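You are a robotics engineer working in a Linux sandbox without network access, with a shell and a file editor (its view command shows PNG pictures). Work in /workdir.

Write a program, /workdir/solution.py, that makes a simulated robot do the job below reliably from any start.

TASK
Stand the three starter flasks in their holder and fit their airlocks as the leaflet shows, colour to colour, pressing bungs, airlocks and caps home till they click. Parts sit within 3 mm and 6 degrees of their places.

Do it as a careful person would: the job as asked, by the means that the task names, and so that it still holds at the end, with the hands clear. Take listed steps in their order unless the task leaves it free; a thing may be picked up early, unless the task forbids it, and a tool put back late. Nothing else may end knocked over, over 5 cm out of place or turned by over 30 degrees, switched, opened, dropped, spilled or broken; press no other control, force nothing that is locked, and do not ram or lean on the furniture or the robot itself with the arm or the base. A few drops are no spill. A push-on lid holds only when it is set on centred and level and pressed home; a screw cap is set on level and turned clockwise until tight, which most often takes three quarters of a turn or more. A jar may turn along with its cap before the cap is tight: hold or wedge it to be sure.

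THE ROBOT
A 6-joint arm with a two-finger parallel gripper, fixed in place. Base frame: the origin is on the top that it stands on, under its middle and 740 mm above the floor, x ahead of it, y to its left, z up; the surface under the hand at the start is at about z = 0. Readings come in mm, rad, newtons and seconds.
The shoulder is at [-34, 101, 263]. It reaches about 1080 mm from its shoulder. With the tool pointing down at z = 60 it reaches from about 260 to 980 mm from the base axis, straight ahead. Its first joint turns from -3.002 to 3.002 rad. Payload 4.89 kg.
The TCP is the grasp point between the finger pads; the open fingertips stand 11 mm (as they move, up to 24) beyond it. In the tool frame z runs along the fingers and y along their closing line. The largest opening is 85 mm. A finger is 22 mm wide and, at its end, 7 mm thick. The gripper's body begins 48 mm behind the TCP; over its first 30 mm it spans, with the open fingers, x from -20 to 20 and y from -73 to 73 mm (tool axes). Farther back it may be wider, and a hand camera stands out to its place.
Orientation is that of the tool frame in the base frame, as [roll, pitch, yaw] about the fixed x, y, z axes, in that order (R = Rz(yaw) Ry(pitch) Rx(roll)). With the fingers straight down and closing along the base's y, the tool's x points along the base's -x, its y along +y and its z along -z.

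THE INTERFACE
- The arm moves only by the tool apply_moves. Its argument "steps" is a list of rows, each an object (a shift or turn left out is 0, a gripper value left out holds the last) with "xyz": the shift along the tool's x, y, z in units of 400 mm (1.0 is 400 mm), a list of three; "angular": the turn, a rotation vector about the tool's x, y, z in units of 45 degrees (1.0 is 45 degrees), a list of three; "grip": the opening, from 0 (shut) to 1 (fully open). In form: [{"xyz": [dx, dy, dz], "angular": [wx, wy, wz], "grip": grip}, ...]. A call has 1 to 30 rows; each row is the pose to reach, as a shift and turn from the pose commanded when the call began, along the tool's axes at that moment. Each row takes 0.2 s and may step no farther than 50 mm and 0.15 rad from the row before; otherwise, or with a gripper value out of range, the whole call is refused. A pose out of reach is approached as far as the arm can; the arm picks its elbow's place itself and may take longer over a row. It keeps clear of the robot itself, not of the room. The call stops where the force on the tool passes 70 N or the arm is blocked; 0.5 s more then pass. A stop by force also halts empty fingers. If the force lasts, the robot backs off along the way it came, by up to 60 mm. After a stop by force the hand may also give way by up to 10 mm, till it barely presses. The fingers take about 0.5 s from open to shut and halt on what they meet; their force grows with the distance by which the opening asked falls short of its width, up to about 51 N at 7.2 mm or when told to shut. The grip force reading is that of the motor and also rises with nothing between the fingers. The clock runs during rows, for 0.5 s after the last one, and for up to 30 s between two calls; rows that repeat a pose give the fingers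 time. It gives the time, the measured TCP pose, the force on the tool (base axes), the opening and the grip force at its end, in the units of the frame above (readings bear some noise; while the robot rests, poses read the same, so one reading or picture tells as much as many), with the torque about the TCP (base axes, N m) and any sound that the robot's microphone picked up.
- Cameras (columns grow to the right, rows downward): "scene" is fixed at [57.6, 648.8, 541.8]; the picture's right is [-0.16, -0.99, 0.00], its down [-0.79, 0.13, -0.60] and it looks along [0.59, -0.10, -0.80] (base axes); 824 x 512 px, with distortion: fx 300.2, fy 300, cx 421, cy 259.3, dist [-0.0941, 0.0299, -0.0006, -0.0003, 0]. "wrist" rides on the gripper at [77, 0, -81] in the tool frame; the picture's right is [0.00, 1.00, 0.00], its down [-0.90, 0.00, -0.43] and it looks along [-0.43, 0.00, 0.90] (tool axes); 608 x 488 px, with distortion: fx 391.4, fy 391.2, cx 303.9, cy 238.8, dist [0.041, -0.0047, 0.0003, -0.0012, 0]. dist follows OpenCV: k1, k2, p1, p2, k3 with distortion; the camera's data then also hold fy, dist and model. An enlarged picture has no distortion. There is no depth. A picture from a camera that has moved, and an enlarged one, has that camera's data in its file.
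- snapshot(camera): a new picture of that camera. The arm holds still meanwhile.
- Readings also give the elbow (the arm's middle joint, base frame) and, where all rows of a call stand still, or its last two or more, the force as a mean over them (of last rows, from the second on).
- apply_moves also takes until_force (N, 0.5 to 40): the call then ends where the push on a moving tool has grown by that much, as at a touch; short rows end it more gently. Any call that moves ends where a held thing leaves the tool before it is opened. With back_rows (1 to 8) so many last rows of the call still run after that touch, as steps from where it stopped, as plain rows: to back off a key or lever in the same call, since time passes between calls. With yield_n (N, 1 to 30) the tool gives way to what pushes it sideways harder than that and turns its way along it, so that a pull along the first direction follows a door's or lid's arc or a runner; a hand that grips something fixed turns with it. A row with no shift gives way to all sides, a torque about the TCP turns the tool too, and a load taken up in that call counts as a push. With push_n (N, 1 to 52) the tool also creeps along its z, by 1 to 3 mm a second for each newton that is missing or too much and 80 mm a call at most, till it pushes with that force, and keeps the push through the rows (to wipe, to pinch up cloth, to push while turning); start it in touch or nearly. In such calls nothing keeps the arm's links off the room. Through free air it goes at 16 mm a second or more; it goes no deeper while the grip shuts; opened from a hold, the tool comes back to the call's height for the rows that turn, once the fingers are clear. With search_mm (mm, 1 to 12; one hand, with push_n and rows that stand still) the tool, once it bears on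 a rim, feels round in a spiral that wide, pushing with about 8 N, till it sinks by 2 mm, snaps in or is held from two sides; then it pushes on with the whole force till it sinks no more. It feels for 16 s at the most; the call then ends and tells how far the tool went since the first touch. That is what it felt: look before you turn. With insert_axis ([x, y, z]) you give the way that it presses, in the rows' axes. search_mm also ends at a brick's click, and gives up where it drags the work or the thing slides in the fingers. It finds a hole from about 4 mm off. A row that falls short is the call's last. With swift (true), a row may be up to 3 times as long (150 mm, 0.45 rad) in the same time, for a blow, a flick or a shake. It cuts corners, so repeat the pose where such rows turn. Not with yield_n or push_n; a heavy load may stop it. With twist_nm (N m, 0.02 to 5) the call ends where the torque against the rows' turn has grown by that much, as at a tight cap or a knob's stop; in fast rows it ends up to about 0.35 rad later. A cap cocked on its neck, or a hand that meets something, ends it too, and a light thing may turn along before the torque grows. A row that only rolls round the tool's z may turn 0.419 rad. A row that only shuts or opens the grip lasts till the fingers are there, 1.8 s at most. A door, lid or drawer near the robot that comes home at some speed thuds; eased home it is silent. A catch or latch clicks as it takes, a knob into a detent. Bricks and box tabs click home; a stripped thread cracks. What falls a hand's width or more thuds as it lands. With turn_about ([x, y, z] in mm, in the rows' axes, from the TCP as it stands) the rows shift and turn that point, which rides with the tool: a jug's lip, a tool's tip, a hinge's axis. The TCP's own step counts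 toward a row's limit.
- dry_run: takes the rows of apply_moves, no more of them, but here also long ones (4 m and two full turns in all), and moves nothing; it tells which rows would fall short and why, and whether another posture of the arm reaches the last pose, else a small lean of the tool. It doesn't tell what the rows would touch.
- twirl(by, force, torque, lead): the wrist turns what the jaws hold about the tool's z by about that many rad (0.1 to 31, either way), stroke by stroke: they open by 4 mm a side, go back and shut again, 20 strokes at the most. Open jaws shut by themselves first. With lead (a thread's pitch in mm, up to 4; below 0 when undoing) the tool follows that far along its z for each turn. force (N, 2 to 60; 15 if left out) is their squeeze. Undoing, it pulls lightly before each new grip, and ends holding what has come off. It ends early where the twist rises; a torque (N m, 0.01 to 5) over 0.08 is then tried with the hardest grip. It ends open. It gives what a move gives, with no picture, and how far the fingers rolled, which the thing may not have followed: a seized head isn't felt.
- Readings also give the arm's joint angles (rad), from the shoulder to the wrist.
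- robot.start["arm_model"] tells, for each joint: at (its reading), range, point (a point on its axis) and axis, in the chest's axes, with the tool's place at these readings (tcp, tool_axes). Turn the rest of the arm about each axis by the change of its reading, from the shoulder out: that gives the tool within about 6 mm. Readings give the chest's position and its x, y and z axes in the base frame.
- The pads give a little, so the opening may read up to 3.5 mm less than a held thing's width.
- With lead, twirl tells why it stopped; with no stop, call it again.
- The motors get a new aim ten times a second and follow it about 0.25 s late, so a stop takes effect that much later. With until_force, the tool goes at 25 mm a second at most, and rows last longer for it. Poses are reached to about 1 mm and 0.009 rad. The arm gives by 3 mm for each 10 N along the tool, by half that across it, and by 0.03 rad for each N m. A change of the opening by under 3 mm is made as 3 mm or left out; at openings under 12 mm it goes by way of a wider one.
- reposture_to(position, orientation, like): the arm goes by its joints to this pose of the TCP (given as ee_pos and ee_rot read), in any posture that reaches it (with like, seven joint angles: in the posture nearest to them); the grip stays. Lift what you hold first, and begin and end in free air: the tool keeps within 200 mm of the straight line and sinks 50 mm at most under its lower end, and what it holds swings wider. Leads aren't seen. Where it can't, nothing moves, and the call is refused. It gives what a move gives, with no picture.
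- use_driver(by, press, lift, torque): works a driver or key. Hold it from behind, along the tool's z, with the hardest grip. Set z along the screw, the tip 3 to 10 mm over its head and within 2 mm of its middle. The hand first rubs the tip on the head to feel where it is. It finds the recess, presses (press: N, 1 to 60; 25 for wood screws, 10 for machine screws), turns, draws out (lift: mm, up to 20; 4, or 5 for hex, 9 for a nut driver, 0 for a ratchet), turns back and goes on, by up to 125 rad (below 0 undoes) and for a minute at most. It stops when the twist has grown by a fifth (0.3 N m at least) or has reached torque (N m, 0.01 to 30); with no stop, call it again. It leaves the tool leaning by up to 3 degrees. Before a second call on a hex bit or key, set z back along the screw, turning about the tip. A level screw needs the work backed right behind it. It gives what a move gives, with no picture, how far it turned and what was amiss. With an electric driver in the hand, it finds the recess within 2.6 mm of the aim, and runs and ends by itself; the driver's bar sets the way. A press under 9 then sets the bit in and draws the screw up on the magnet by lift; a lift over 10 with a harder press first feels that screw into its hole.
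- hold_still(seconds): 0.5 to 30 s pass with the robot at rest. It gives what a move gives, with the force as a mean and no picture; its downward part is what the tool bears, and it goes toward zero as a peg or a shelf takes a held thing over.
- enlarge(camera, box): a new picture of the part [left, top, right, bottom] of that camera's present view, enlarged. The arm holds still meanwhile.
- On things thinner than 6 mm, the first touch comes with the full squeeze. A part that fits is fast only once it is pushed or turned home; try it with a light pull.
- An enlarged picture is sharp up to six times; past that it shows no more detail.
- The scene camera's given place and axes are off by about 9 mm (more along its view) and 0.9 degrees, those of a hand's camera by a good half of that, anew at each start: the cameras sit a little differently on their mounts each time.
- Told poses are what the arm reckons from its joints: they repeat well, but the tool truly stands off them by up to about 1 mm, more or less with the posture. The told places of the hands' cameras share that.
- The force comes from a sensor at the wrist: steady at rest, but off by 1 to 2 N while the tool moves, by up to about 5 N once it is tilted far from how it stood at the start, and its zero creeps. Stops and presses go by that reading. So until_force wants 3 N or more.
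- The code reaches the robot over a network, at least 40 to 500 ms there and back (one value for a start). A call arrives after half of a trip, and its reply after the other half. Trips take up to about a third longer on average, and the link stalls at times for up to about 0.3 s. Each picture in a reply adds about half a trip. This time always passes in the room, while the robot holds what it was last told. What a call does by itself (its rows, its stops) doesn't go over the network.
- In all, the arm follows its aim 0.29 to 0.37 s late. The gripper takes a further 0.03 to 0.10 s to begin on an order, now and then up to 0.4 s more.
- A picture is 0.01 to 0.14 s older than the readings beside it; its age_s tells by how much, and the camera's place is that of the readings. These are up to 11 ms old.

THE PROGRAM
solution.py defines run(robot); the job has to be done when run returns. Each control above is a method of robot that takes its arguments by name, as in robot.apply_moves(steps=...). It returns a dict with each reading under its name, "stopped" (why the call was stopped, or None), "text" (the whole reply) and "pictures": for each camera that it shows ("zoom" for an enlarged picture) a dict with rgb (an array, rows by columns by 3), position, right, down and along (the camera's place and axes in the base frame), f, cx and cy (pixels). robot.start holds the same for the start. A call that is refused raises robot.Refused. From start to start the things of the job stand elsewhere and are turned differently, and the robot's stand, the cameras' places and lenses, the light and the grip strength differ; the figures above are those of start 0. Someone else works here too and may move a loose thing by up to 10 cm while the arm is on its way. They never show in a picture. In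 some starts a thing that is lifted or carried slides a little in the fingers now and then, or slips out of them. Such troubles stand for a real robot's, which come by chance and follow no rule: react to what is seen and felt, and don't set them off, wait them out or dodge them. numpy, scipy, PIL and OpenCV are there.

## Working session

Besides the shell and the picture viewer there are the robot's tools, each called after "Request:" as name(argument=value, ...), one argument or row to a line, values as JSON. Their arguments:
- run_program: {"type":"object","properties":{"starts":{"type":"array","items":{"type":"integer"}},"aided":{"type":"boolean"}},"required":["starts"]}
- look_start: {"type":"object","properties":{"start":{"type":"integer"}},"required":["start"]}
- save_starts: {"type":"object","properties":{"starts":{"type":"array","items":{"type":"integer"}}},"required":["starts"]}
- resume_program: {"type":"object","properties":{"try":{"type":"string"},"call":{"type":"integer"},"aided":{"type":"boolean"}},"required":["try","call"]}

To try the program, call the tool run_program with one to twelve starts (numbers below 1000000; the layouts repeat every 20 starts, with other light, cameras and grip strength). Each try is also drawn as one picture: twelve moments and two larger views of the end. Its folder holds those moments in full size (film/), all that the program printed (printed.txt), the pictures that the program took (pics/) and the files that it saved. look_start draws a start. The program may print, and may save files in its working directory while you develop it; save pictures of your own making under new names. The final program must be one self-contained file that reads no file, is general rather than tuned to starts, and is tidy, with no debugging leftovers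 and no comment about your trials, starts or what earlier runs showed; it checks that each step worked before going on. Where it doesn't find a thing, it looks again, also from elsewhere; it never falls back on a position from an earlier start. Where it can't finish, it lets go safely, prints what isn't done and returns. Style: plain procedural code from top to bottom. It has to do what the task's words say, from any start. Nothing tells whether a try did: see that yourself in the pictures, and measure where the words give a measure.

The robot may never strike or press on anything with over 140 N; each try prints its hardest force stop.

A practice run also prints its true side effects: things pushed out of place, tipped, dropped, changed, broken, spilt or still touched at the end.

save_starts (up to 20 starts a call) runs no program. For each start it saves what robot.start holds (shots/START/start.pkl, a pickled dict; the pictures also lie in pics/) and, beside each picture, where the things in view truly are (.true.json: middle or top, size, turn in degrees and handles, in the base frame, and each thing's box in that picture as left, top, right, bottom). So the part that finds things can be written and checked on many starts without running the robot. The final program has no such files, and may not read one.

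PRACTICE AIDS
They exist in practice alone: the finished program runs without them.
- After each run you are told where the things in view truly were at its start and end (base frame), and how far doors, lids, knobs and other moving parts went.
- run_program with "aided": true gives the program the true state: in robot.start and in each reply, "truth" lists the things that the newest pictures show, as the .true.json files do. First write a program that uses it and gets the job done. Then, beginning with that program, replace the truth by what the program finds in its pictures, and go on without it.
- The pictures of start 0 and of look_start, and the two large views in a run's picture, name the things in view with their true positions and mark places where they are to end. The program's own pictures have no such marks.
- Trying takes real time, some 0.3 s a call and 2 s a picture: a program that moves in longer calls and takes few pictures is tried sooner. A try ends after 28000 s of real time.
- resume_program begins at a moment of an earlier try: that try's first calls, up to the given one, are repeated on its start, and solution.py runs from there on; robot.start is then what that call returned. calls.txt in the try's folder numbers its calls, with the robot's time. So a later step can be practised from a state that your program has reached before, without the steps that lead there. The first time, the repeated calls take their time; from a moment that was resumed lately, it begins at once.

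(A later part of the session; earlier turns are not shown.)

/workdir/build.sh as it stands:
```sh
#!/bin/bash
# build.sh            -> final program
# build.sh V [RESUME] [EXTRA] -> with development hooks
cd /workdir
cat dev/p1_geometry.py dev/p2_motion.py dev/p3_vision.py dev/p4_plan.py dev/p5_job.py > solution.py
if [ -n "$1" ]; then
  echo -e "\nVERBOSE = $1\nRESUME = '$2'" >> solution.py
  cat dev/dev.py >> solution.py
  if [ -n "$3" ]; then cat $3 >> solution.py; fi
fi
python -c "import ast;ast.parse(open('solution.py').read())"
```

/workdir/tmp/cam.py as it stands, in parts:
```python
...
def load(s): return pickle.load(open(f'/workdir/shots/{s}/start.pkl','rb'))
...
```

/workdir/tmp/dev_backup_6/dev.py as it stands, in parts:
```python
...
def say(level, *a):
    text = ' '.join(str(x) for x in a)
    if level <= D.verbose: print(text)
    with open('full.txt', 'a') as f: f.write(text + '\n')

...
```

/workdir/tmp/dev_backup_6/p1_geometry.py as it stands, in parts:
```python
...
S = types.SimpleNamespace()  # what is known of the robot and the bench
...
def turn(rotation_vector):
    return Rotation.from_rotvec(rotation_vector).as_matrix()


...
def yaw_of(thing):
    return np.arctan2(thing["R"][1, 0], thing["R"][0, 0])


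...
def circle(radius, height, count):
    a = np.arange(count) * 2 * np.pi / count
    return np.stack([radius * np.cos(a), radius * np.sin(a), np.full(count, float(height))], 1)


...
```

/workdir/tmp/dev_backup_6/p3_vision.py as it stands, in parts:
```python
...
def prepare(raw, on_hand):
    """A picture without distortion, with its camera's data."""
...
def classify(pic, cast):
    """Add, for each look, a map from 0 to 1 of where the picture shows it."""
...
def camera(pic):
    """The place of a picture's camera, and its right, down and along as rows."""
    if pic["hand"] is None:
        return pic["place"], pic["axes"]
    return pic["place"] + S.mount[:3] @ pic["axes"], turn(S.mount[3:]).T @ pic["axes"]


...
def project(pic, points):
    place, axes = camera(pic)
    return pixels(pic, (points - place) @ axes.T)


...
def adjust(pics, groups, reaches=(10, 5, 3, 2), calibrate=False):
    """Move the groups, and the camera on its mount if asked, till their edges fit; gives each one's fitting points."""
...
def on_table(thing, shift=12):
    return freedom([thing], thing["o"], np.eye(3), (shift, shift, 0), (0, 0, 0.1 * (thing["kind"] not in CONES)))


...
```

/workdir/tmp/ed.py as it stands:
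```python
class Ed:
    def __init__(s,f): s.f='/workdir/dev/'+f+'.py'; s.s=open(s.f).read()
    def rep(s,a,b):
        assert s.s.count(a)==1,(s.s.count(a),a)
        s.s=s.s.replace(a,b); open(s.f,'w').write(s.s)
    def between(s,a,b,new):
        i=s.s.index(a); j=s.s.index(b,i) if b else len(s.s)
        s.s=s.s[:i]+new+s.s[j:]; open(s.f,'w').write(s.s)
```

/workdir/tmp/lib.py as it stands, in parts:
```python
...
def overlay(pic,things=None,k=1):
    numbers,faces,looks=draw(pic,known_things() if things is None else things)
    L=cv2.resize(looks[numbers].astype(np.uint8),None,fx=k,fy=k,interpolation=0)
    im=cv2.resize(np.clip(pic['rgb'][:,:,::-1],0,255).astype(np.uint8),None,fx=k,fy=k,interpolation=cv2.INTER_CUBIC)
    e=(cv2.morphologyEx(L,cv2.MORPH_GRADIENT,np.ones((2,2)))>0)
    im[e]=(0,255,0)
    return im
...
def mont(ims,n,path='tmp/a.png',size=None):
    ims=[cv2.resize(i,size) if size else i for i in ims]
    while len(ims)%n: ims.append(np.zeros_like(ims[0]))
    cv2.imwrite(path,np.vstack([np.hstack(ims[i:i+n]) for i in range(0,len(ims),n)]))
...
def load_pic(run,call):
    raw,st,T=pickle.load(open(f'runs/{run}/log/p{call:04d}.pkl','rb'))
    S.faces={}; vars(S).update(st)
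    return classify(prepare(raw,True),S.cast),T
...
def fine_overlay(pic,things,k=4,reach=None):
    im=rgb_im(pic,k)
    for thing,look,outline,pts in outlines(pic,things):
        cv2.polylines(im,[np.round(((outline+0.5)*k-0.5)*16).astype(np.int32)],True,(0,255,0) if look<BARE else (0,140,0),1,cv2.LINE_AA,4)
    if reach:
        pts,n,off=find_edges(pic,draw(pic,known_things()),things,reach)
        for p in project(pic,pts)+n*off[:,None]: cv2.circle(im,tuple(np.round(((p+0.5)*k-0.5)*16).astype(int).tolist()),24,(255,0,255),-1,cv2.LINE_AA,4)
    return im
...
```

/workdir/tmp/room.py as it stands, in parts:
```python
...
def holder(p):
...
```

View /workdir/runs/071_start1007/film.png

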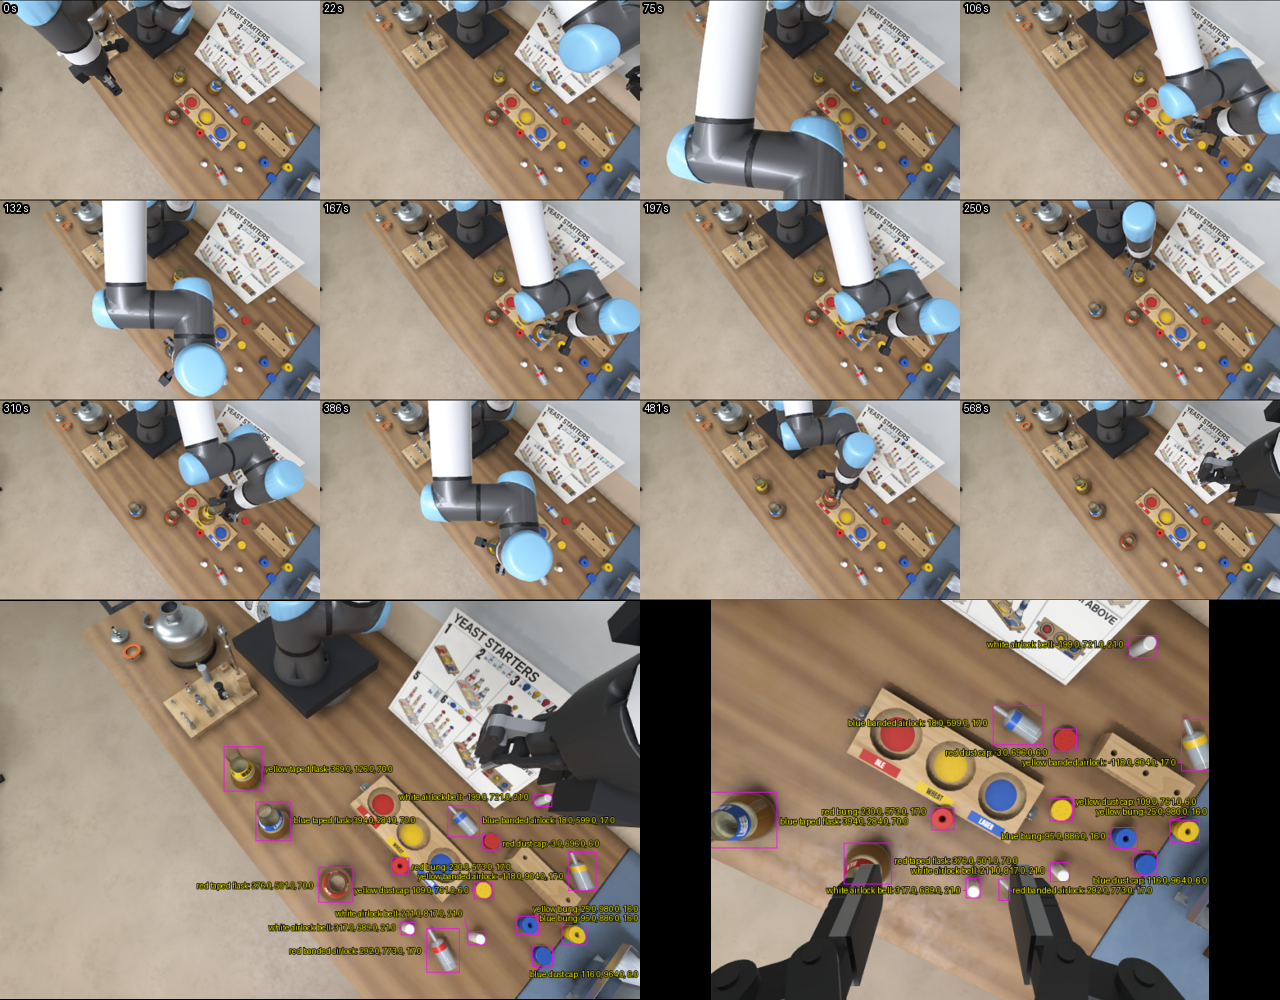

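```bash
cd /workdir && ls runs/071_start1007 runs/071_start1007/pics | head -40; head -30 runs/071_start1007/calls.txt | cut -c1-200; cat dev/dev.py
```

```text
runs/071_start1007:
calls.txt
film
film.png
pics
printed.txt
solution.py

runs/071_start1007/pics:
000_scene.json
000_scene.png
000_wrist.json
000_wrist.png
002_scene.json
002_scene.png
004_wrist.json
004_wrist.png
007_wrist.json
007_wrist.png
009_wrist.json
009_wrist.png
012_wrist.json
012_wrist.png
014_wrist.json
014_wrist.png
017_wrist.json
017_wrist.png
019_wrist.json
019_wrist.png
022_wrist.json
022_wrist.png
024_wrist.json
024_wrist.png
027_wrist.json
027_wrist.png
029_wrist.json
029_wrist.png
032_wrist.json
032_wrist.png
034_wrist.json
1 1.1 s apply_moves
2 1.3 s snapshot
3 5.7 s apply_moves
4 6.0 s snapshot
5 11.5 s apply_moves
6 11.7 s snapshot
7 13.7 s apply_moves
8 14.0 s snapshot
9 16.5 s apply_moves
10 16.8 s snapshot
11 19.1 s apply_moves
12 19.4 s snapshot
13 22.3 s apply_moves
14 22.6 s snapshot
15 25.3 s apply_moves
16 25.6 s snapshot
17 28.0 s apply_moves
18 28.2 s snapshot
19 31.1 s apply_moves
20 31.4 s snapshot
21 62.1 s apply_moves
22 62.4 s snapshot
23 64.5 s apply_moves
24 64.7 s snapshot
25 68.6 s apply_moves
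26 68.9 s snapshot
27 71.8 s apply_moves
28 72.0 s snapshot
29 75.0 s apply_moves
30 75.2 s snapshot


# ================================================================ development hooks (not part of the final program)
import pickle, time, os, copy
np.set_printoptions(precision=1, suppress=True, linewidth=200)
D = types.SimpleNamespace(calls=0, truth=[], n=0, verbose=VERBOSE)
NAMES = {'flask': 'taped flask', 'bung': 'bung', 'airlock': 'banded airlock', 'bell': 'white airlock bell', 'cap': 'dust cap'}

class Proxy:
    def __init__(self, robot): self.r = robot; self.start = robot.start; self.Refused = robot.Refused
    def __getattr__(self, name):
        def call(**kw):
            D.calls += 1
            reply = getattr(self.r, name)(**kw)
            if reply.get('truth') and name == 'snapshot': D.truth = reply['truth']
            if name == 'snapshot': D.raw = reply['pictures'].get('wrist')
            if 'leant' in reply.get('text', ''): say(0, '  LEANT', D.calls, [l for l in reply['text'].split('\n') if 'leant' in l])
            return reply
        return call

def state():
    return copy.deepcopy({k: v for k, v in vars(S).items() if k not in ('robot', 'reply', 'faces')})

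def true_of(part):
    c = [t for t in D.truth if NAMES[part['kind']] in t['name'] and (part['kind'] == 'bell' or part['colour'] in t['name'])]
    return min(c, key=lambda t: np.linalg.norm(t['centre'] - middle_of(part))) if c else None

def err(part):
    t = true_of(part)
    a = axis_of(part)
    return f"[{name_of(part)} est {middle_of(part)} tilt {np.degrees(np.arccos(np.clip(a[2], -1, 1))):.1f}" + (f" err {middle_of(part) - t['centre']} true tilt {t['tilt']} z {t['foot_top_z']}]" if t else "]")

def wrap(name, before=None, after=None):
    old = globals()[name]
    def new(*a, **k):
        if before: before(*a, **k)
        out = old(*a, **k)
        if after: after(out, *a, **k)
        return out
    globals()[name] = new

def say(level, *a):
    text = ' '.join(str(x) for x in a)
    if level <= D.verbose: print(text)
    with open('full.txt', 'a') as f: f.write(text + '\n')

def on_picture(pic):
    D.n += 1
    os.makedirs('log', exist_ok=True)
    pickle.dump((D.raw, state(), D.truth), open(f'log/p{D.calls:04d}.pkl', 'wb'))

def checkpoint(tag):
    def f(part, *a):
        os.makedirs('log', exist_ok=True)
        pickle.dump(state(), open(f'log/c{D.calls:04d}.pkl', 'wb'))
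        say(1, f"== {tag} {name_of(part)} {part['colour']} call {D.calls} t {S.reply['time']} cpu {time.process_time():.0f}")
    return f

def on_send(ok, poses, **k):
    extra = f" h {S.held['o']}" if S.held is not None else ''
    say(3, f"    {D.calls} t{S.reply['time']} n{len(poses)} {k or ''} p {S.p} off {S.p - S.aim_p} F {S.force} T {np.array(S.reply['torque']).round(2).tolist()} w {S.width}{extra} {S.reply.get('heard') or ''} {(S.reply['stopped'] or '')[:60]}")

def on_plan(plan, part, goals, *a):
    if plan is None: say(2, '  plan: none for', name_of(part)); return
    g, pick, goal = plan
    say(2, f"  plan {name_of(part)}: lean {np.degrees(np.arctan2(-g['R'][0, 2], -g['R'][2, 2])):.0f} lowest {g['lowest']} cost {g['cost']:.0f}+{pick['cost']:.0f} open {pick['opening']} away {pick['away']}")

wrap('take_picture', after=on_picture)
wrap('fit', before=checkpoint('fit'), after=lambda out, part: say(1, '  done', 'clicked' if S.clicked else 'NO CLICK', err(part)))
wrap('move_aside', before=checkpoint('aside'), after=lambda out, part: say(1, '  done', err(part)))
wrap('send', after=on_send)
wrap('plan_move', after=on_plan)
wrap('look_again', after=lambda out, part, *a: say(2, f'  look {D.calls}: moved {0 if out else 99}', err(part)))
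wrap('look_at_load', before=lambda part, goal: setattr(D, 'g', dict(S.grasp)),
     after=lambda out, part, goal: say(2, f'  load {D.calls}: shift', on_axis(S.grasp, S.grasp['height']) - on_axis(D.g, D.g['height']), 'turn', np.degrees(turn_vector(S.grasp['R'] @ D.g['R'].T)), err(part), *[err(c) for c in column(part['colour'])[-1:]]))
wrap('survey', after=lambda out: say(1, 'survey', S.holder['o'], S.mount[:3], np.degrees(S.mount[3:]), [f['kind'] for f in S.fixtures], 'lost', [name_of(p) for p in S.parts if p['state'] == 'lost']))
wrap('search', before=lambda part, *a: say(1, '  SEARCH', name_of(part), D.calls))

wrap('recover', before=lambda part: say(1, '  RECOVER', name_of(part), D.calls, S.p, S.width))
wrap('press_down', before=checkpoint('press'))
_run = run
def run(robot):
    robot = Proxy(robot)
    if RESUME:
        D.calls = int(RESUME[-8:-4])
        S.robot, S.faces = robot, {}
        st = pickle.load(open(RESUME, 'rb'))
        vars(S).update(st[1] if isinstance(st, tuple) else st)
        p, R = S.p, S.R
        S.reply = dict(robot.start)
        (experiment if "experiment" in globals() else lambda: (work(), finish()))()
    else:
        _run(robot)

def on_finish(out):
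    for t in D.truth:
        if 'flask' in t['name']:
            c = t['name'].split()[0]
            say(0, 'END', c, 'tilt', t['tilt'], t['foot_top_z'], 'centre in holder', to_local(S.holder, np.array(t['centre'])) - (pocket_x(c), 0, 0), 'est', to_local(S.holder, middle_of(part_named('flask', c))) - (pocket_x(c), 0, 0))
    say(0, 'cpu', round(time.process_time()))
wrap('finish', after=on_finish)

def on_settle(out, seat):
    say(1, '  settled', D.calls, 'height', round(height_over(seat), 2))
wrap('settle', after=on_settle)
```

```bash
cd /workdir && cat runs/071_start1007/pics/004_wrist.json | head -c 900; echo; cat > tmp/x_surv.py <<'EOF'

def work():
    say(0, 'HOLDER', S.holder['o'], np.degrees(yaw_of(S.holder)), 'mount', S.mount[:3], np.degrees(S.mount[3:]), 'cast', S.cast)
def finish(): pass
EOF
./build.sh 1 "" tmp/x_surv.py
```

```text
{"position": [196.3, 426.8, 465.9], "right": [0.4959, 0.8592, 0.1256], "down": [0.8678, -0.4848, -0.1096], "along": [-0.0333, 0.1634, -0.986], "f": 391.4, "cx": 303.9, "cy": 238.8, "fy": 391.2, "dist": [0.041, -0.0047, 0.0003, -0.0012, 0], "model": "radial", "age_s": 0.045}
```

Request:
run_program(
  starts=[1007],
  aided=true,
)

```text
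start 1007: the program ran to its end; ended at 75 s after 32 calls; force stops 0; side effects: none; picture: runs/072_start1007/film.png
truly, at the start (base frame, mm): red taped flask middle [281.0, 426.0, 70.0], turned 117.0 degrees; white airlock bell middle [317.0, 689.0, 21.0], turned -64.0 degrees; yellow taped flask middle [107.0, 292.0, 70.0], turned 91.0 degrees; white airlock bell middle [211.0, 817.0, 21.0], turned -80.0 degrees; blue taped flask middle [-5.0, 458.0, 70.0], turned 36.0 degrees; white airlock bell middle [-199.0, 721.0, 21.0], turned 72.0 degrees; red bung middle [230.0, 573.0, 17.0], turned -34.0 degrees; red banded airlock middle [292.0, 773.0, 17.0], turned 173.0 degrees; red dust cap middle [-3.0, 696.0, 6.0], turned 165.0 degrees; yellow bung middle [25.0, 980.0, 16.0], turned -142.0 degrees; yellow banded airlock middle [-118.0, 904.0, 17.0], turned 152.0 degrees; yellow dust cap middle [109.0, 761.0, 6.0], turned -109.0 degrees; blue bung middle [95.0, 886.0, 16.0], turned 71.0 degrees; blue banded airlock middle [18.0, 599.0, 17.0], turned -93.0 degrees; blue dust cap middle [116.0, 964.0, 6.0], turned -55.0 degrees; long dip tube middle [206.0, -108.0, 128.0], turned 90.0 degrees
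truly, at the end (base frame, mm): red taped flask middle [281.0, 426.0, 70.0], turned 117.0 degrees; white airlock bell middle [317.0, 689.0, 21.0], turned -64.0 degrees; yellow taped flask middle [107.0, 292.0, 70.0], turned 91.0 degrees; white airlock bell middle [211.0, 817.0, 21.0], turned -80.0 degrees; blue taped flask middle [-5.0, 458.0, 70.0], turned 36.0 degrees; white airlock bell middle [-199.0, 721.0, 21.0], turned 72.0 degrees; red bung middle [230.0, 573.0, 17.0], turned -34.0 degrees; red banded airlock middle [292.0, 773.0, 17.0], turned 173.0 degrees; red dust cap middle [-3.0, 696.0, 6.0], turned 165.0 degrees; yellow bung middle [25.0, 980.0, 16.0], turned -142.0 degrees; yellow banded airlock middle [-118.0, 904.0, 17.0], turned 152.0 degrees; yellow dust cap middle [109.0, 761.0, 6.0], turned -109.0 degrees; blue bung middle [95.0, 886.0, 16.0], turned 71.0 degrees; blue banded airlock middle [18.0, 599.0, 17.0], turned -93.0 degrees; blue dust cap middle [116.0, 964.0, 6.0], turned -55.0 degrees; airlock stand middle [-22.0, 845.0, 18.0], turned 90.0 degrees
survey [145.5 538.3   0. ] [-6.9 13.2 -7.3] [ 2.6  2.2 -0.1] ['leaflet', 'stand'] lost []
HOLDER [145.5 538.3   0. ] 89.46541964008186 mount [-6.9 13.2 -7.3] [ 2.6  2.2 -0.1] cast [-0.1 -0.1]
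Not done: red flask, yellow flask, blue flask, red bung, yellow bung, blue bung, red airlock, yellow airlock, blue airlock, red bell, yellow bell, blue bell, red cap, yellow cap, blue cap
```

```bash
cd /workdir && cat tmp/t72.py; ls runs/072_start1007/log; cat > tmp/t89.py <<'EOF'
exec(open('/workdir/tmp/lib.py').read())
import glob
run=sys.argv[1]
fs=sorted(glob.glob(f'runs/{run}/log/p*.pkl'))
ims=[]
for f in fs[:9]:
    pic,T=load_pic(run,int(f[-8:-4]))
    print(f, S.holder['o'], np.degrees(yaw_of(S.holder)), S.mount)
    ims.append(overlay(pic,[S.holder]))
pic,T=load_pic(run,int(fs[-1][-8:-4])); print(S.holder['o'],S.mount)
mont(ims,3)
EOF
python tmp/t89.py 072_start1007
```

```text
exec(open('/workdir/tmp/lib.py').read())
run=sys.argv[1]; ims=[]
for c in sys.argv[2:]:
    pic,T=load_pic(run,int(c)); im=overlay(pic); cv2.putText(im,c,(5,20),0,0.7,(255,255,255),2); ims.append(im)
mont(ims,2 if len(ims)<5 else 3)
p0004.pkl
p0006.pkl
p0008.pkl
p0010.pkl
p0012.pkl
p0014.pkl
p0016.pkl
p0018.pkl
p0020.pkl
p0022.pkl
p0024.pkl
p0026.pkl
p0028.pkl
p0030.pkl
p0032.pkl
runs/072_start1007/log/p0004.pkl [137.73 528.16  -0.  ] 90.14340080915356 [0. 0. 0. 0. 0. 0.]
runs/072_start1007/log/p0006.pkl [147.39 524.15  -0.  ] 89.83334557106748 [0. 0. 0. 0. 0. 0.]
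runs/072_start1007/log/p0008.pkl [147.39 524.15  -0.  ] 89.83334557106748 [0. 0. 0. 0. 0. 0.]
runs/072_start1007/log/p0010.pkl [147.39 524.15  -0.  ] 89.83334557106748 [0. 0. 0. 0. 0. 0.]
runs/072_start1007/log/p0012.pkl [147.39 524.15  -0.  ] 89.83334557106748 [0. 0. 0. 0. 0. 0.]
runs/072_start1007/log/p0014.pkl [147.39 524.15  -0.  ] 89.83334557106748 [0. 0. 0. 0. 0. 0.]
runs/072_start1007/log/p0016.pkl [147.39 524.15  -0.  ] 89.83334557106748 [0. 0. 0. 0. 0. 0.]
runs/072_start1007/log/p0018.pkl [147.39 524.15  -0.  ] 89.83334557106748 [0. 0. 0. 0. 0. 0.]
runs/072_start1007/log/p0020.pkl [147.39 524.15  -0.  ] 89.83334557106748 [0. 0. 0. 0. 0. 0.]
[145.53 538.29   0.  ] [-6.92 13.24 -7.32  0.04  0.04 -0.  ]
```

View /workdir/tmp/a.png

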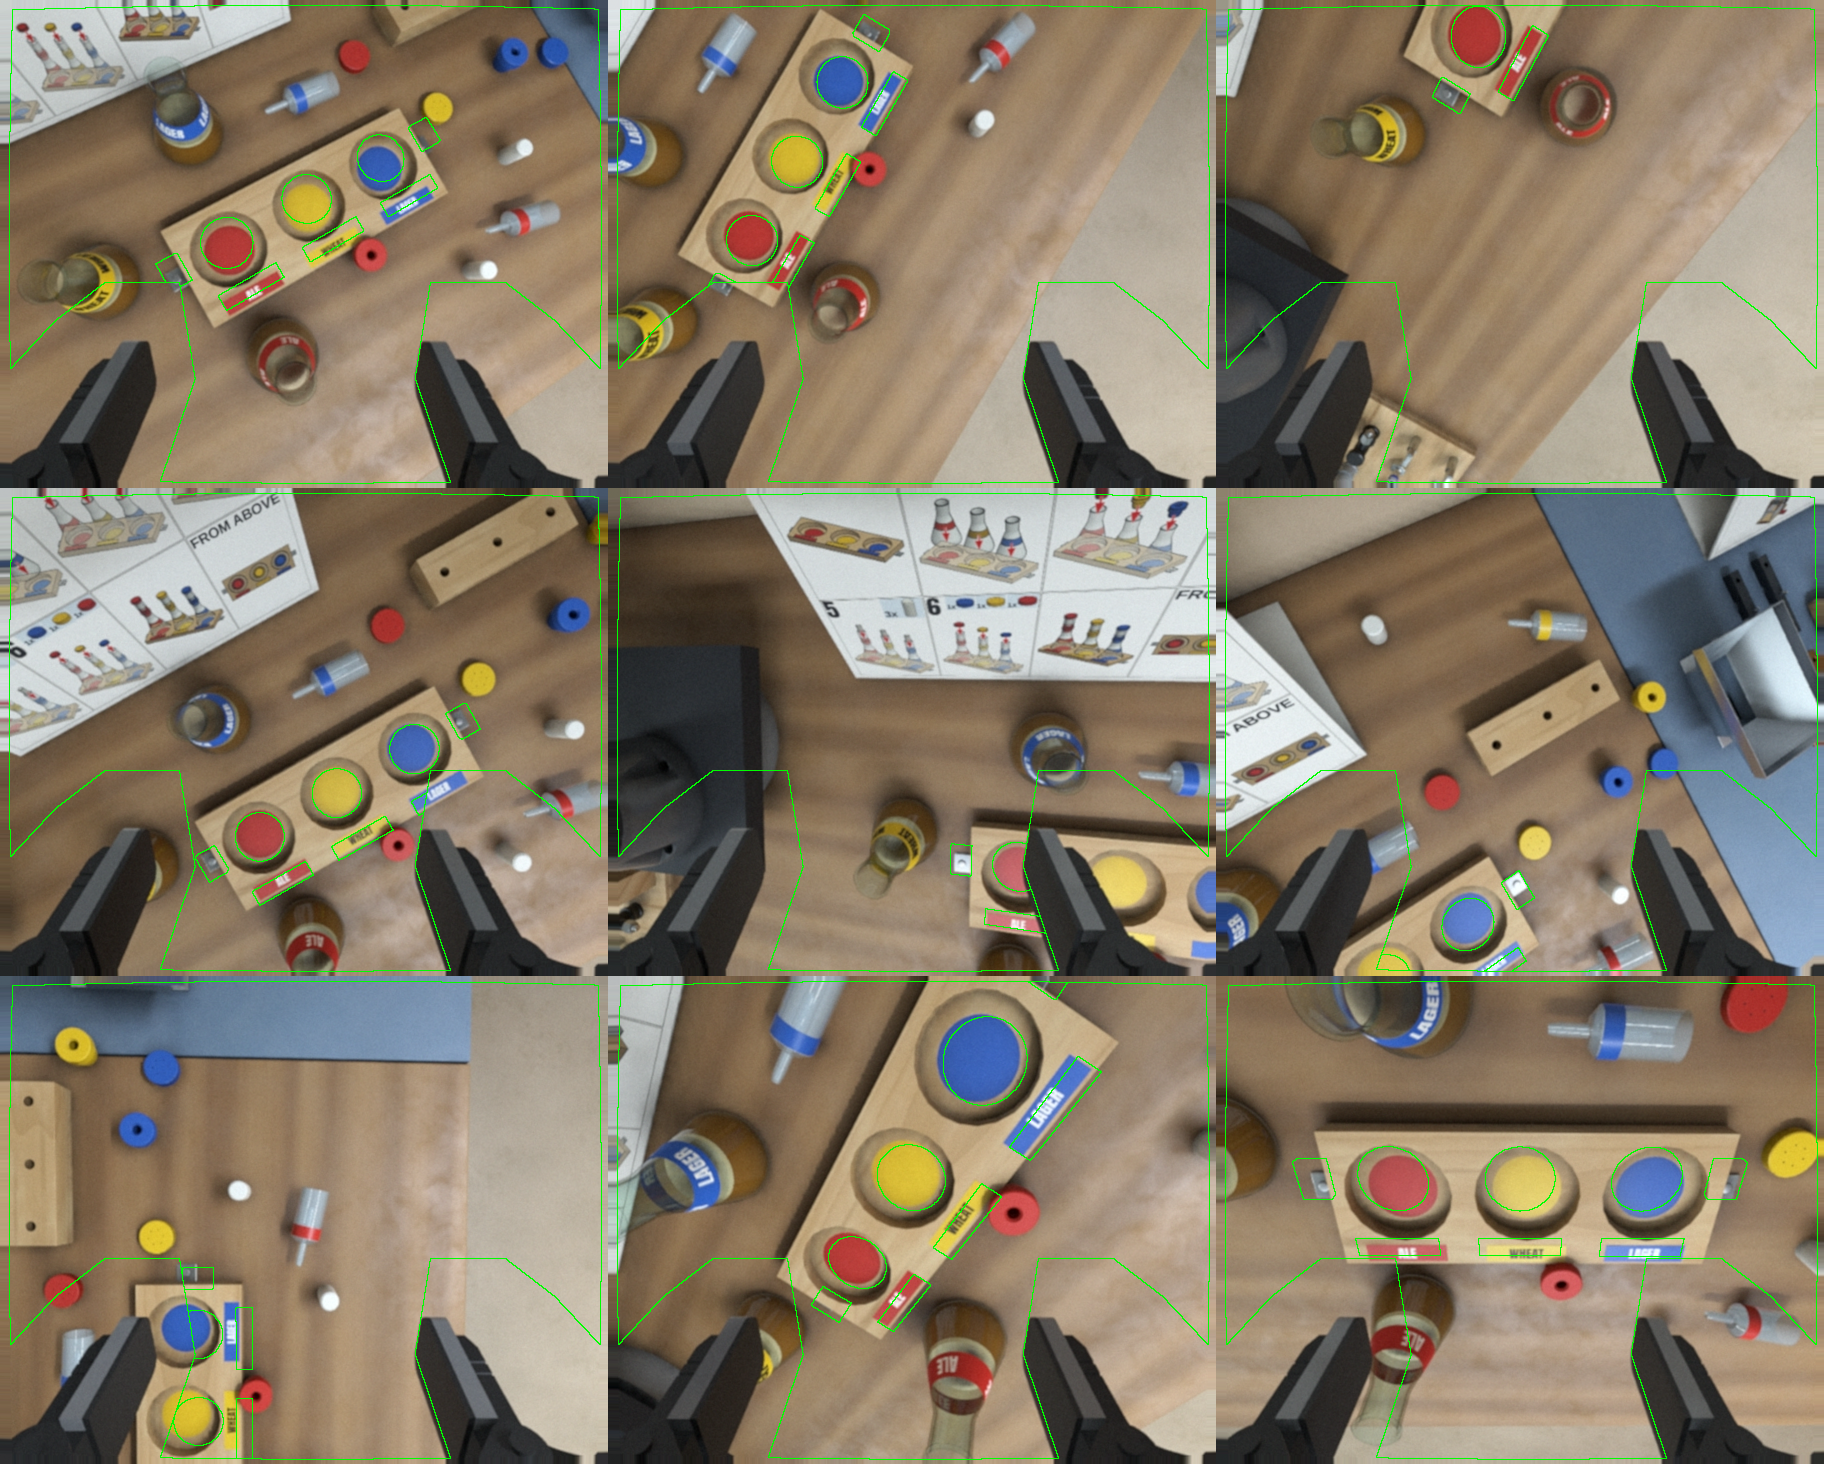

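```bash
cd /workdir && cat > tmp/t90.py <<'EOF'
exec(open('/workdir/tmp/lib.py').read())
import glob
def survey_pics(run,n=9):
    fs=sorted(glob.glob(f'runs/{run}/log/p*.pkl'))
    raws=[pickle.load(open(f,'rb')) for f in fs[:n+1]]
    S.faces={}; vars(S).update(copy.deepcopy(raws[n][1]) if len(raws)>n else {}); cast=S.cast; final=(S.mount.copy(),S.holder['o'].copy())
    vars(S).update(copy.deepcopy(raws[n-1][1])); S.cast=cast
    return [classify(prepare(r[0],True),cast) for r in raws[:n]],final
import copy
if __name__=='__main__':
    run=sys.argv[1]
    pics,final=survey_pics(run); h0=dict(S.holder)
    print('final',final)
    def show(tag): print(tag,S.holder['o'],np.degrees(yaw_of(S.holder)),S.mount[:3],np.degrees(S.mount[3:]))
    for r in (14,10,6,3,2):
        n=adjust(pics,[on_table(S.holder)],(r,),True); show(f'{r} {n}')
    ims=[]
    def fing(pic):
        im=fine_overlay(pic,[S.holder],2)
        pts,n,off=finger_edges(pic,6)
        for p,q in zip(project(pic,pts),project(pic,pts)+n*off[:,None]):
            cv2.circle(im,tuple((p*2).astype(int).tolist()),2,(0,255,0),-1); cv2.circle(im,tuple((q*2).astype(int).tolist()),2,(255,0,255),-1)
        return im
    ims.append(fing(pics[-1]))
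    fe=finger_edges
    finger_edges=lambda pic,reach:(np.zeros((0,3)),np.zeros((0,2)),np.zeros(0))
    S.holder.update(h0); S.mount=np.zeros(6)
    for r in (14,10,6,3,2):
        n=adjust(pics,[on_table(S.holder)],(r,),True); show(f'nofing {r} {n}')
    finger_edges=fe
    ims.append(fing(pics[-1]))
    mont(ims,2)
EOF
python tmp/t90.py 072_start1007
```

```text
final (array([-6.92, 13.24, -7.32,  0.04,  0.04, -0.  ]), array([145.53, 538.29,   0.  ]))
14 [1114] [147.37 539.05   0.  ] 89.63246516371352 [-7.34 12.67 -7.11] [2.43 2.48 0.13]
10 [1029] [150.05 542.06   0.  ] 89.4985961356008 [ -8.04  15.16 -11.08] [2.63 3.01 0.26]
6 [1011] [149.87 541.73   0.  ] 89.40365581156824 [ -8.29  15.09 -10.03] [2.6  2.96 0.26]
3 [1081] [149.27 541.32   0.  ] 89.36350436793805 [-8.09 14.54 -9.09] [2.57 2.85 0.23]
2 [1125] [148.96 541.04   0.  ] 89.39235371497686 [-7.96 14.23 -8.6 ] [2.55 2.79 0.21]
nofing 14 [1966] [143.55 539.3   -0.  ] 89.95321751538474 [  3.94  -7.79 -10.42] [ 0.34  0.83 -0.29]
nofing 10 [2183] [143.47 539.57  -0.  ] 89.9819296382458 [  4.16  -8.25 -10.55] [ 0.29  0.81 -0.3 ]
nofing 6 [2172] [143.36 539.56  -0.  ] 89.98513679348126 [  4.04  -8.35 -10.59] [ 0.29  0.82 -0.3 ]
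nofing 3 [2210] [143.3 539.5  -0. ] 89.98559250431896 [  3.99  -8.37 -10.61] [ 0.28  0.82 -0.3 ]
nofing 2 [2243] [143.33 539.49  -0.  ] 89.98840481043497 [  4.    -8.39 -10.57] [ 0.28  0.82 -0.3 ]
```

View /workdir/tmp/a.png

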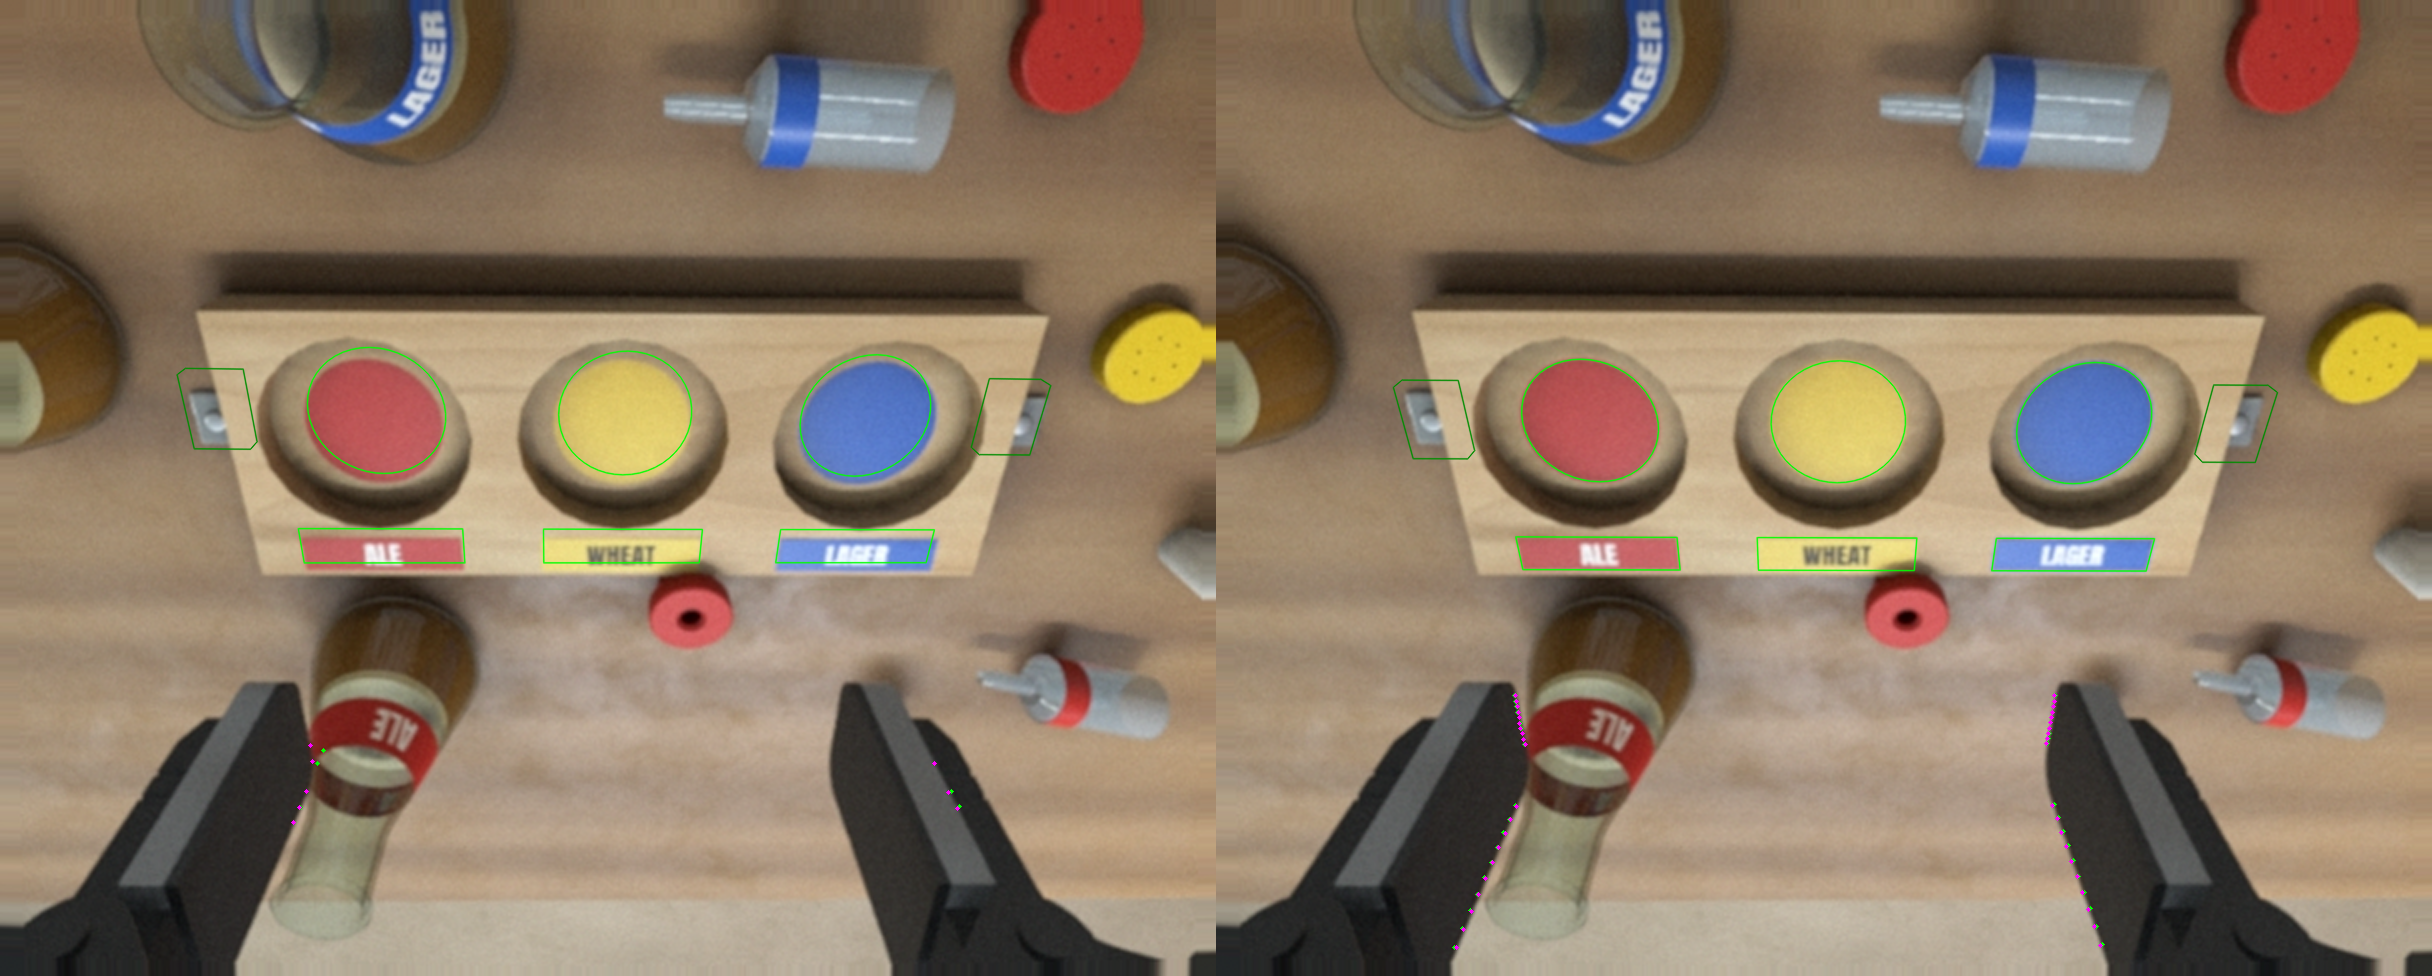

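```bash
cd /workdir && cat > tmp/t91.py <<'EOF'
exec(open('/workdir/tmp/t90.py').read().split("if __name__")[0])
runs=sorted(r[5:] for r in glob.glob('runs/06[1-8]_*')+glob.glob('runs/07[02]_*') if os.path.exists(r+'/log/p0004.pkl') and len(glob.glob(r+'/log/p*.pkl'))>10)
seen=set(); M=[]
for run in runs:
    st=run.split('start')[1]
    if st in seen: continue
    seen.add(st)
    fs=sorted(glob.glob(f'runs/{run}/log/p*.pkl')); s=pickle.load(open(fs[10],'rb'))[1]
    if s['mount_slack']==2: M.append(np.r_[s['mount'][:3],np.degrees(s['mount'][3:])])
M=np.array(M); print(len(M),M.mean(0),M.std(0),abs(M[:-1]).max(0))
print(' '.join(runs))
EOF
python tmp/t91.py
```

```text
57 [ 0.4   0.21 -1.75  0.08  0.07 -0.04] [3.55 3.77 7.12 0.43 0.42 0.3 ] [ 8.09  7.95 23.92  0.76  0.73  0.69]
061_start60 061_start62 061_start63 061_start64 061_start66 061_start67 061_start69 061_start71 061_start72 061_start74 061_start76 061_start77 062_start80 062_start81 062_start83 062_start84 062_start86 062_start89 062_start90 062_start92 062_start95 062_start97 062_start99 063_start100 063_start101 063_start105 063_start107 063_start108 063_start111 063_start116 063_start118 063_start119 066_start120 066_start121 066_start123 066_start127 066_start128 066_start131 066_start133 066_start95 068_start140 068_start141 068_start143 068_start144 068_start145 068_start146 068_start147 068_start148 068_start149 068_start150 068_start151 068_start152 070_start140 070_start141 070_start143 070_start144 070_start146 070_start148 070_start152 070_start153 070_start154 070_start155 070_start156 070_start157 072_start1007
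```

```bash
cd /workdir && python - <<'EOF'
import sys; sys.path.insert(0,'/workdir/tmp')
from ed import Ed
e=Ed('p3_vision')
e.rep('''    """Move the groups, and the camera on its mount if asked, till their edges fit; gives each one's fitting points."""
    spread = np.concatenate([group["spread"] for group in groups] + [calibrate * np.repeat([5, 0.012], 3) + 1e-6])
''','''    """Move the groups, and the camera on its mount if asked, till their edges fit; gives each one's fitting points.

    The fingers' edges help with the camera only once it is nearly right, since they are so close to it."""
    spread = np.concatenate([group["spread"] for group in groups] + [calibrate * MOUNT_DOUBT + 1e-6])
''')
e.rep('''            for i, (points, normal, offset) in enumerate(edges + ([finger_edges(pic, 2 * reach)] if calibrate else [])):
''','''            if calibrate and reach < 7:
                edges.append(finger_edges(pic, 2 * reach))
            for i, (points, normal, offset) in enumerate(edges):
''')
e.rep('''TABLE_CHROMA = np.array([0.27, 0.30])
''','''TABLE_CHROMA = np.array([0.27, 0.30])
MOUNT_DOUBT = np.array([5, 5, 9, 0.012, 0.012, 0.012])  # how far the hand's camera may sit off its told pose
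''')
e=Ed('p5_job')
e.rep('''(14, 10, 6, 3, 2), calibrate=True)''','''(22, 14, 8, 6, 3, 2), calibrate=True)''')
EOF
cat > tmp/t92.py <<'EOF'
exec(open('/workdir/tmp/t90.py').read().split("if __name__")[0])
runs=sorted(r[5:] for r in glob.glob('runs/06[1-8]_*')+glob.glob('runs/07[02]_*') if os.path.exists(r+'/log/p0004.pkl') and len(glob.glob(r+'/log/p*.pkl'))>10)
runs=list({r.split('start')[1]:r for r in runs}.values())[int(sys.argv[1])::2]
rng=np.random.default_rng(int(sys.argv[1]))
R=eval(sys.argv[2])
for run in runs:
    fs=sorted(glob.glob(f'runs/{run}/log/p*.pkl'))
    n=next(i for i,f in enumerate(fs) if pickle.load(open(f,'rb'))[1]['mount_slack']==2)
    pics,final=survey_pics(run,n); h0=dict(S.holder)
    adjust(pics,[on_table(S.holder)],R,True); m=S.mount.copy(); h=dict(S.holder)
    cams=[camera(p) for p in pics]
    out=[]
    for k in range(3):
        d=rng.normal(size=6)*(3.7,3.7,7.2,.0075,.0075,.0055)*2
        for p,(pl,ax) in zip(pics,cams):
            p['axes']=turn(d[3:])@ax; p['place']=pl-d[:3]@p['axes']
        S.mount=np.zeros(6); S.holder.update(h)
        adjust(pics[:1],[on_table(S.holder,40)],(30,20,14,8,4))
        fit=adjust(pics,[on_table(S.holder)],R,True)
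        e=np.linalg.norm(S.holder['o']-h['o']); em=np.linalg.norm(S.mount[:3]-d[:3])
        out.append(f'{e:.1f}/{em:.1f}/{fit[0]}'+(f' !!{d[:3]}' if e>0.6 or em>1 else ''))
    print(run,n,'vs final',np.round(np.linalg.norm(m[:3]-final[0][:3]),1),np.round(np.linalg.norm(h['o']-final[1]),1),out,flush=True)
EOF
export OMP_NUM_THREADS=1; (python tmp/t92.py 0 "(22,14,8,6,3,2)" > tmp/o0.txt 2>&1 & python tmp/t92.py 1 "(22,14,8,6,3,2)" > tmp/o1.txt 2>&1; wait); cat tmp/o0.txt tmp/o1.txt
```

```text
061_start60 9 vs final 0.2 0.3 ['0.0/0.0/2137', '0.0/0.0/2137', '0.0/0.0/2138']
061_start63 9 vs final 0.1 0.2 ['0.0/0.0/2300', '0.0/0.0/2298', '0.0/0.0/2297']
061_start66 9 vs final 0.1 0.3 ['0.0/0.0/2052', '0.0/0.0/2054', '0.0/0.0/2056']
061_start69 9 vs final 0.1 0.3 ['0.0/0.0/2374', '0.0/0.0/2371', '0.0/0.0/2373']
061_start72 9 vs final 0.1 0.0 ['0.0/0.0/2357', '0.0/0.0/2359', '0.0/0.0/2364']
061_start76 9 vs final 0.2 0.4 ['0.0/0.0/2340', '0.0/0.0/2339', '0.0/0.0/2341']
062_start80 9 vs final 0.0 0.1 ['0.0/0.0/2199', '0.0/0.0/2199', '0.0/0.0/2200']
062_start83 9 vs final 0.1 0.1 ['12.7/39.7/717 !![-10.53   1.91  -8.19]', '0.0/0.0/2288', '12.3/41.1/726 !![-17.5    9.09   4.89]']
062_start86 9 vs final 0.1 0.1 ['0.0/0.0/2269', '0.0/0.0/2269', '0.0/0.0/2267']
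062_start90 9 vs final 0.3 0.7 ['0.0/0.0/2390', '0.0/0.0/2388', '0.0/0.0/2389']
066_start95 9 vs final 0.1 0.2 ['0.0/0.0/2163', '0.0/0.0/2159', '0.0/0.0/2162']
062_start99 9 vs final 0.1 0.2 ['0.0/0.0/2118', '0.0/0.0/2118', '0.0/0.0/2120']
063_start101 9 vs final 0.1 0.3 ['0.0/0.0/2459', '0.0/0.0/2461', '0.0/0.0/2458']
063_start107 9 vs final 0.2 0.2 ['0.0/0.0/2177', '0.0/0.0/2179', '0.0/0.0/2176']
063_start111 9 vs final 0.3 0.2 ['0.0/0.0/2068', '0.0/0.0/2069', '0.0/0.0/2070']
063_start118 9 vs final 0.1 0.1 ['0.0/0.0/2281', '0.0/0.0/2282', '0.0/0.0/2280']
066_start120 9 vs final 0.1 0.2 ['0.0/0.0/2081', '0.0/0.0/2082', '0.0/0.1/2116']
066_start123 9 vs final 0.0 0.2 ['0.0/0.0/2018', '0.0/0.0/2020', '0.0/0.0/2020']
066_start128 9 vs final 0.1 0.1 ['0.0/0.0/2142', '0.0/0.0/2140', '0.0/0.0/2142']
066_start133 6 vs final 0.0 0.2 ['0.0/0.0/1611', '0.0/0.0/1609', '0.0/0.0/1611']
070_start141 9 vs final 0.0 0.1 ['20.3/47.7/546 !![-10.18  14.79  13.63]', '0.0/0.0/2298', '0.0/0.0/2296']
070_start144 9 vs final 0.1 0.4 ['0.0/0.0/2065', '0.0/0.0/2066', '0.0/0.0/2065']
070_start146 9 vs final 0.1 0.3 ['0.0/0.0/1982', '0.0/0.0/1983', '0.0/0.0/1983']
070_start148 9 vs final 0.1 0.3 ['0.0/0.0/2227', '0.0/0.0/2228', '0.0/0.0/2227']
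068_start150 9 vs final 0.4 0.2 ['0.0/0.0/2395', '0.0/0.0/2397', '0.0/0.0/2398']
070_start152 9 vs final 0.1 0.1 ['0.0/0.0/2129', '0.0/0.0/2125', '0.0/0.0/2128']
070_start154 9 vs final 0.1 0.2 ['0.0/0.0/2104', '0.0/0.0/2104', '0.0/0.0/2105']
070_start156 9 vs final 0.1 0.2 ['0.0/0.0/2261', '0.0/0.0/2261', '0.0/0.0/2262']
072_start1007 9 vs final 24.9 2.8 ['0.0/0.0/2215', '0.0/0.0/2213', '0.0/0.0/2215']
061_start62 9 vs final 0.4 0.1 ['0.0/0.0/2070', '0.0/0.0/2069', '0.0/0.0/2067']
061_start64 9 vs final 0.1 0.1 ['0.0/0.0/1888', '0.0/0.0/1880', '32.4/34.1/274 !![15.67 -8.23 -5.44]']
061_start67 9 vs final 0.2 0.4 ['0.0/0.0/2365', '0.0/0.0/2364', '0.0/0.0/2366']
061_start71 9 vs final 0.1 0.3 ['0.0/0.0/2153', '0.0/0.0/2152', '0.0/0.0/2153']
061_start74 9 vs final 0.1 0.2 ['0.0/0.0/1947', '0.0/0.0/1945', '0.0/0.0/1946']
061_start77 9 vs final 0.1 0.1 ['0.0/0.0/2507', '0.0/0.0/2507', '0.0/0.0/2506']
062_start81 9 vs final 0.0 0.2 ['0.0/0.0/2194', '0.0/0.0/2194', '7.5/24.8/952 !![ 11.28 -11.28 -35.51]']
062_start84 9 vs final 0.2 0.4 ['0.0/0.0/2169', '0.0/0.0/2170', '0.0/0.0/2171']
062_start89 9 vs final 0.2 0.5 ['0.0/0.0/2416', '0.0/0.0/2416', '0.0/0.0/2417']
062_start92 9 vs final 0.2 0.3 ['0.0/0.0/2091', '0.0/0.0/2090', '0.0/0.0/2090']
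062_start97 9 vs final 0.2 0.3 ['0.0/0.0/2203', '0.0/0.0/2201', '0.0/0.0/2203']
063_start100 9 vs final 0.2 0.3 ['0.0/0.0/2133', '0.0/0.0/2132', '0.0/0.0/2136']
063_start105 9 vs final 0.2 0.8 ['0.0/0.0/2161', '0.0/0.0/2160', '0.0/0.0/2156']
063_start108 9 vs final 0.1 0.1 ['0.0/0.0/2295', '0.0/0.0/2295', '0.0/0.0/2294']
063_start116 9 vs final 0.1 0.2 ['0.0/0.0/2442', '0.0/0.0/2441', '0.0/0.0/2442']
063_start119 9 vs final 0.1 0.1 ['0.0/0.0/2145', '0.0/0.0/2149', '0.0/0.0/2150']
066_start121 9 vs final 0.2 0.4 ['0.0/0.0/2332', '0.0/0.0/2330', '0.0/0.0/2333']
066_start127 9 vs final 0.1 0.3 ['0.0/0.0/2330', '0.0/0.0/2329', '0.0/0.0/2323']
066_start131 9 vs final 0.2 0.3 ['0.0/0.0/2349', '0.0/0.0/2349', '0.0/0.0/2348']
070_start140 9 vs final 0.1 0.2 ['0.0/0.0/2361', '0.0/0.0/2356', '0.0/0.0/2356']
070_start143 9 vs final 0.1 0.3 ['0.0/0.0/2253', '17.7/20.2/805 !![ 5.26 -9.02  6.59]', '0.0/0.0/2251']
068_start145 9 vs final 0.1 0.2 ['0.0/0.0/2283', '0.0/0.0/2283', '0.0/0.0/2285']
068_start147 9 vs final 0.2 0.3 ['0.0/0.0/2282', '0.0/0.0/2277', '0.0/0.0/2281']
068_start149 9 vs final 0.1 0.5 ['0.0/0.0/2285', '0.0/0.0/2287', '0.0/0.0/2287']
068_start151 9 vs final 0.2 0.1 ['0.0/0.0/2092', '0.0/0.0/2087', '0.0/0.0/2088']
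070_start153 8 vs final 0.2 0.4 ['0.0/0.0/2327', '0.0/0.0/2326', '0.0/0.0/2324']
070_start155 9 vs final 0.1 0.2 ['0.0/0.0/2022', '0.0/0.0/2024', '0.0/0.0/2024']
070_start157 9 vs final 0.1 0.2 ['0.0/0.0/2598', '0.0/0.0/2598', '0.0/0.0/2598']
```

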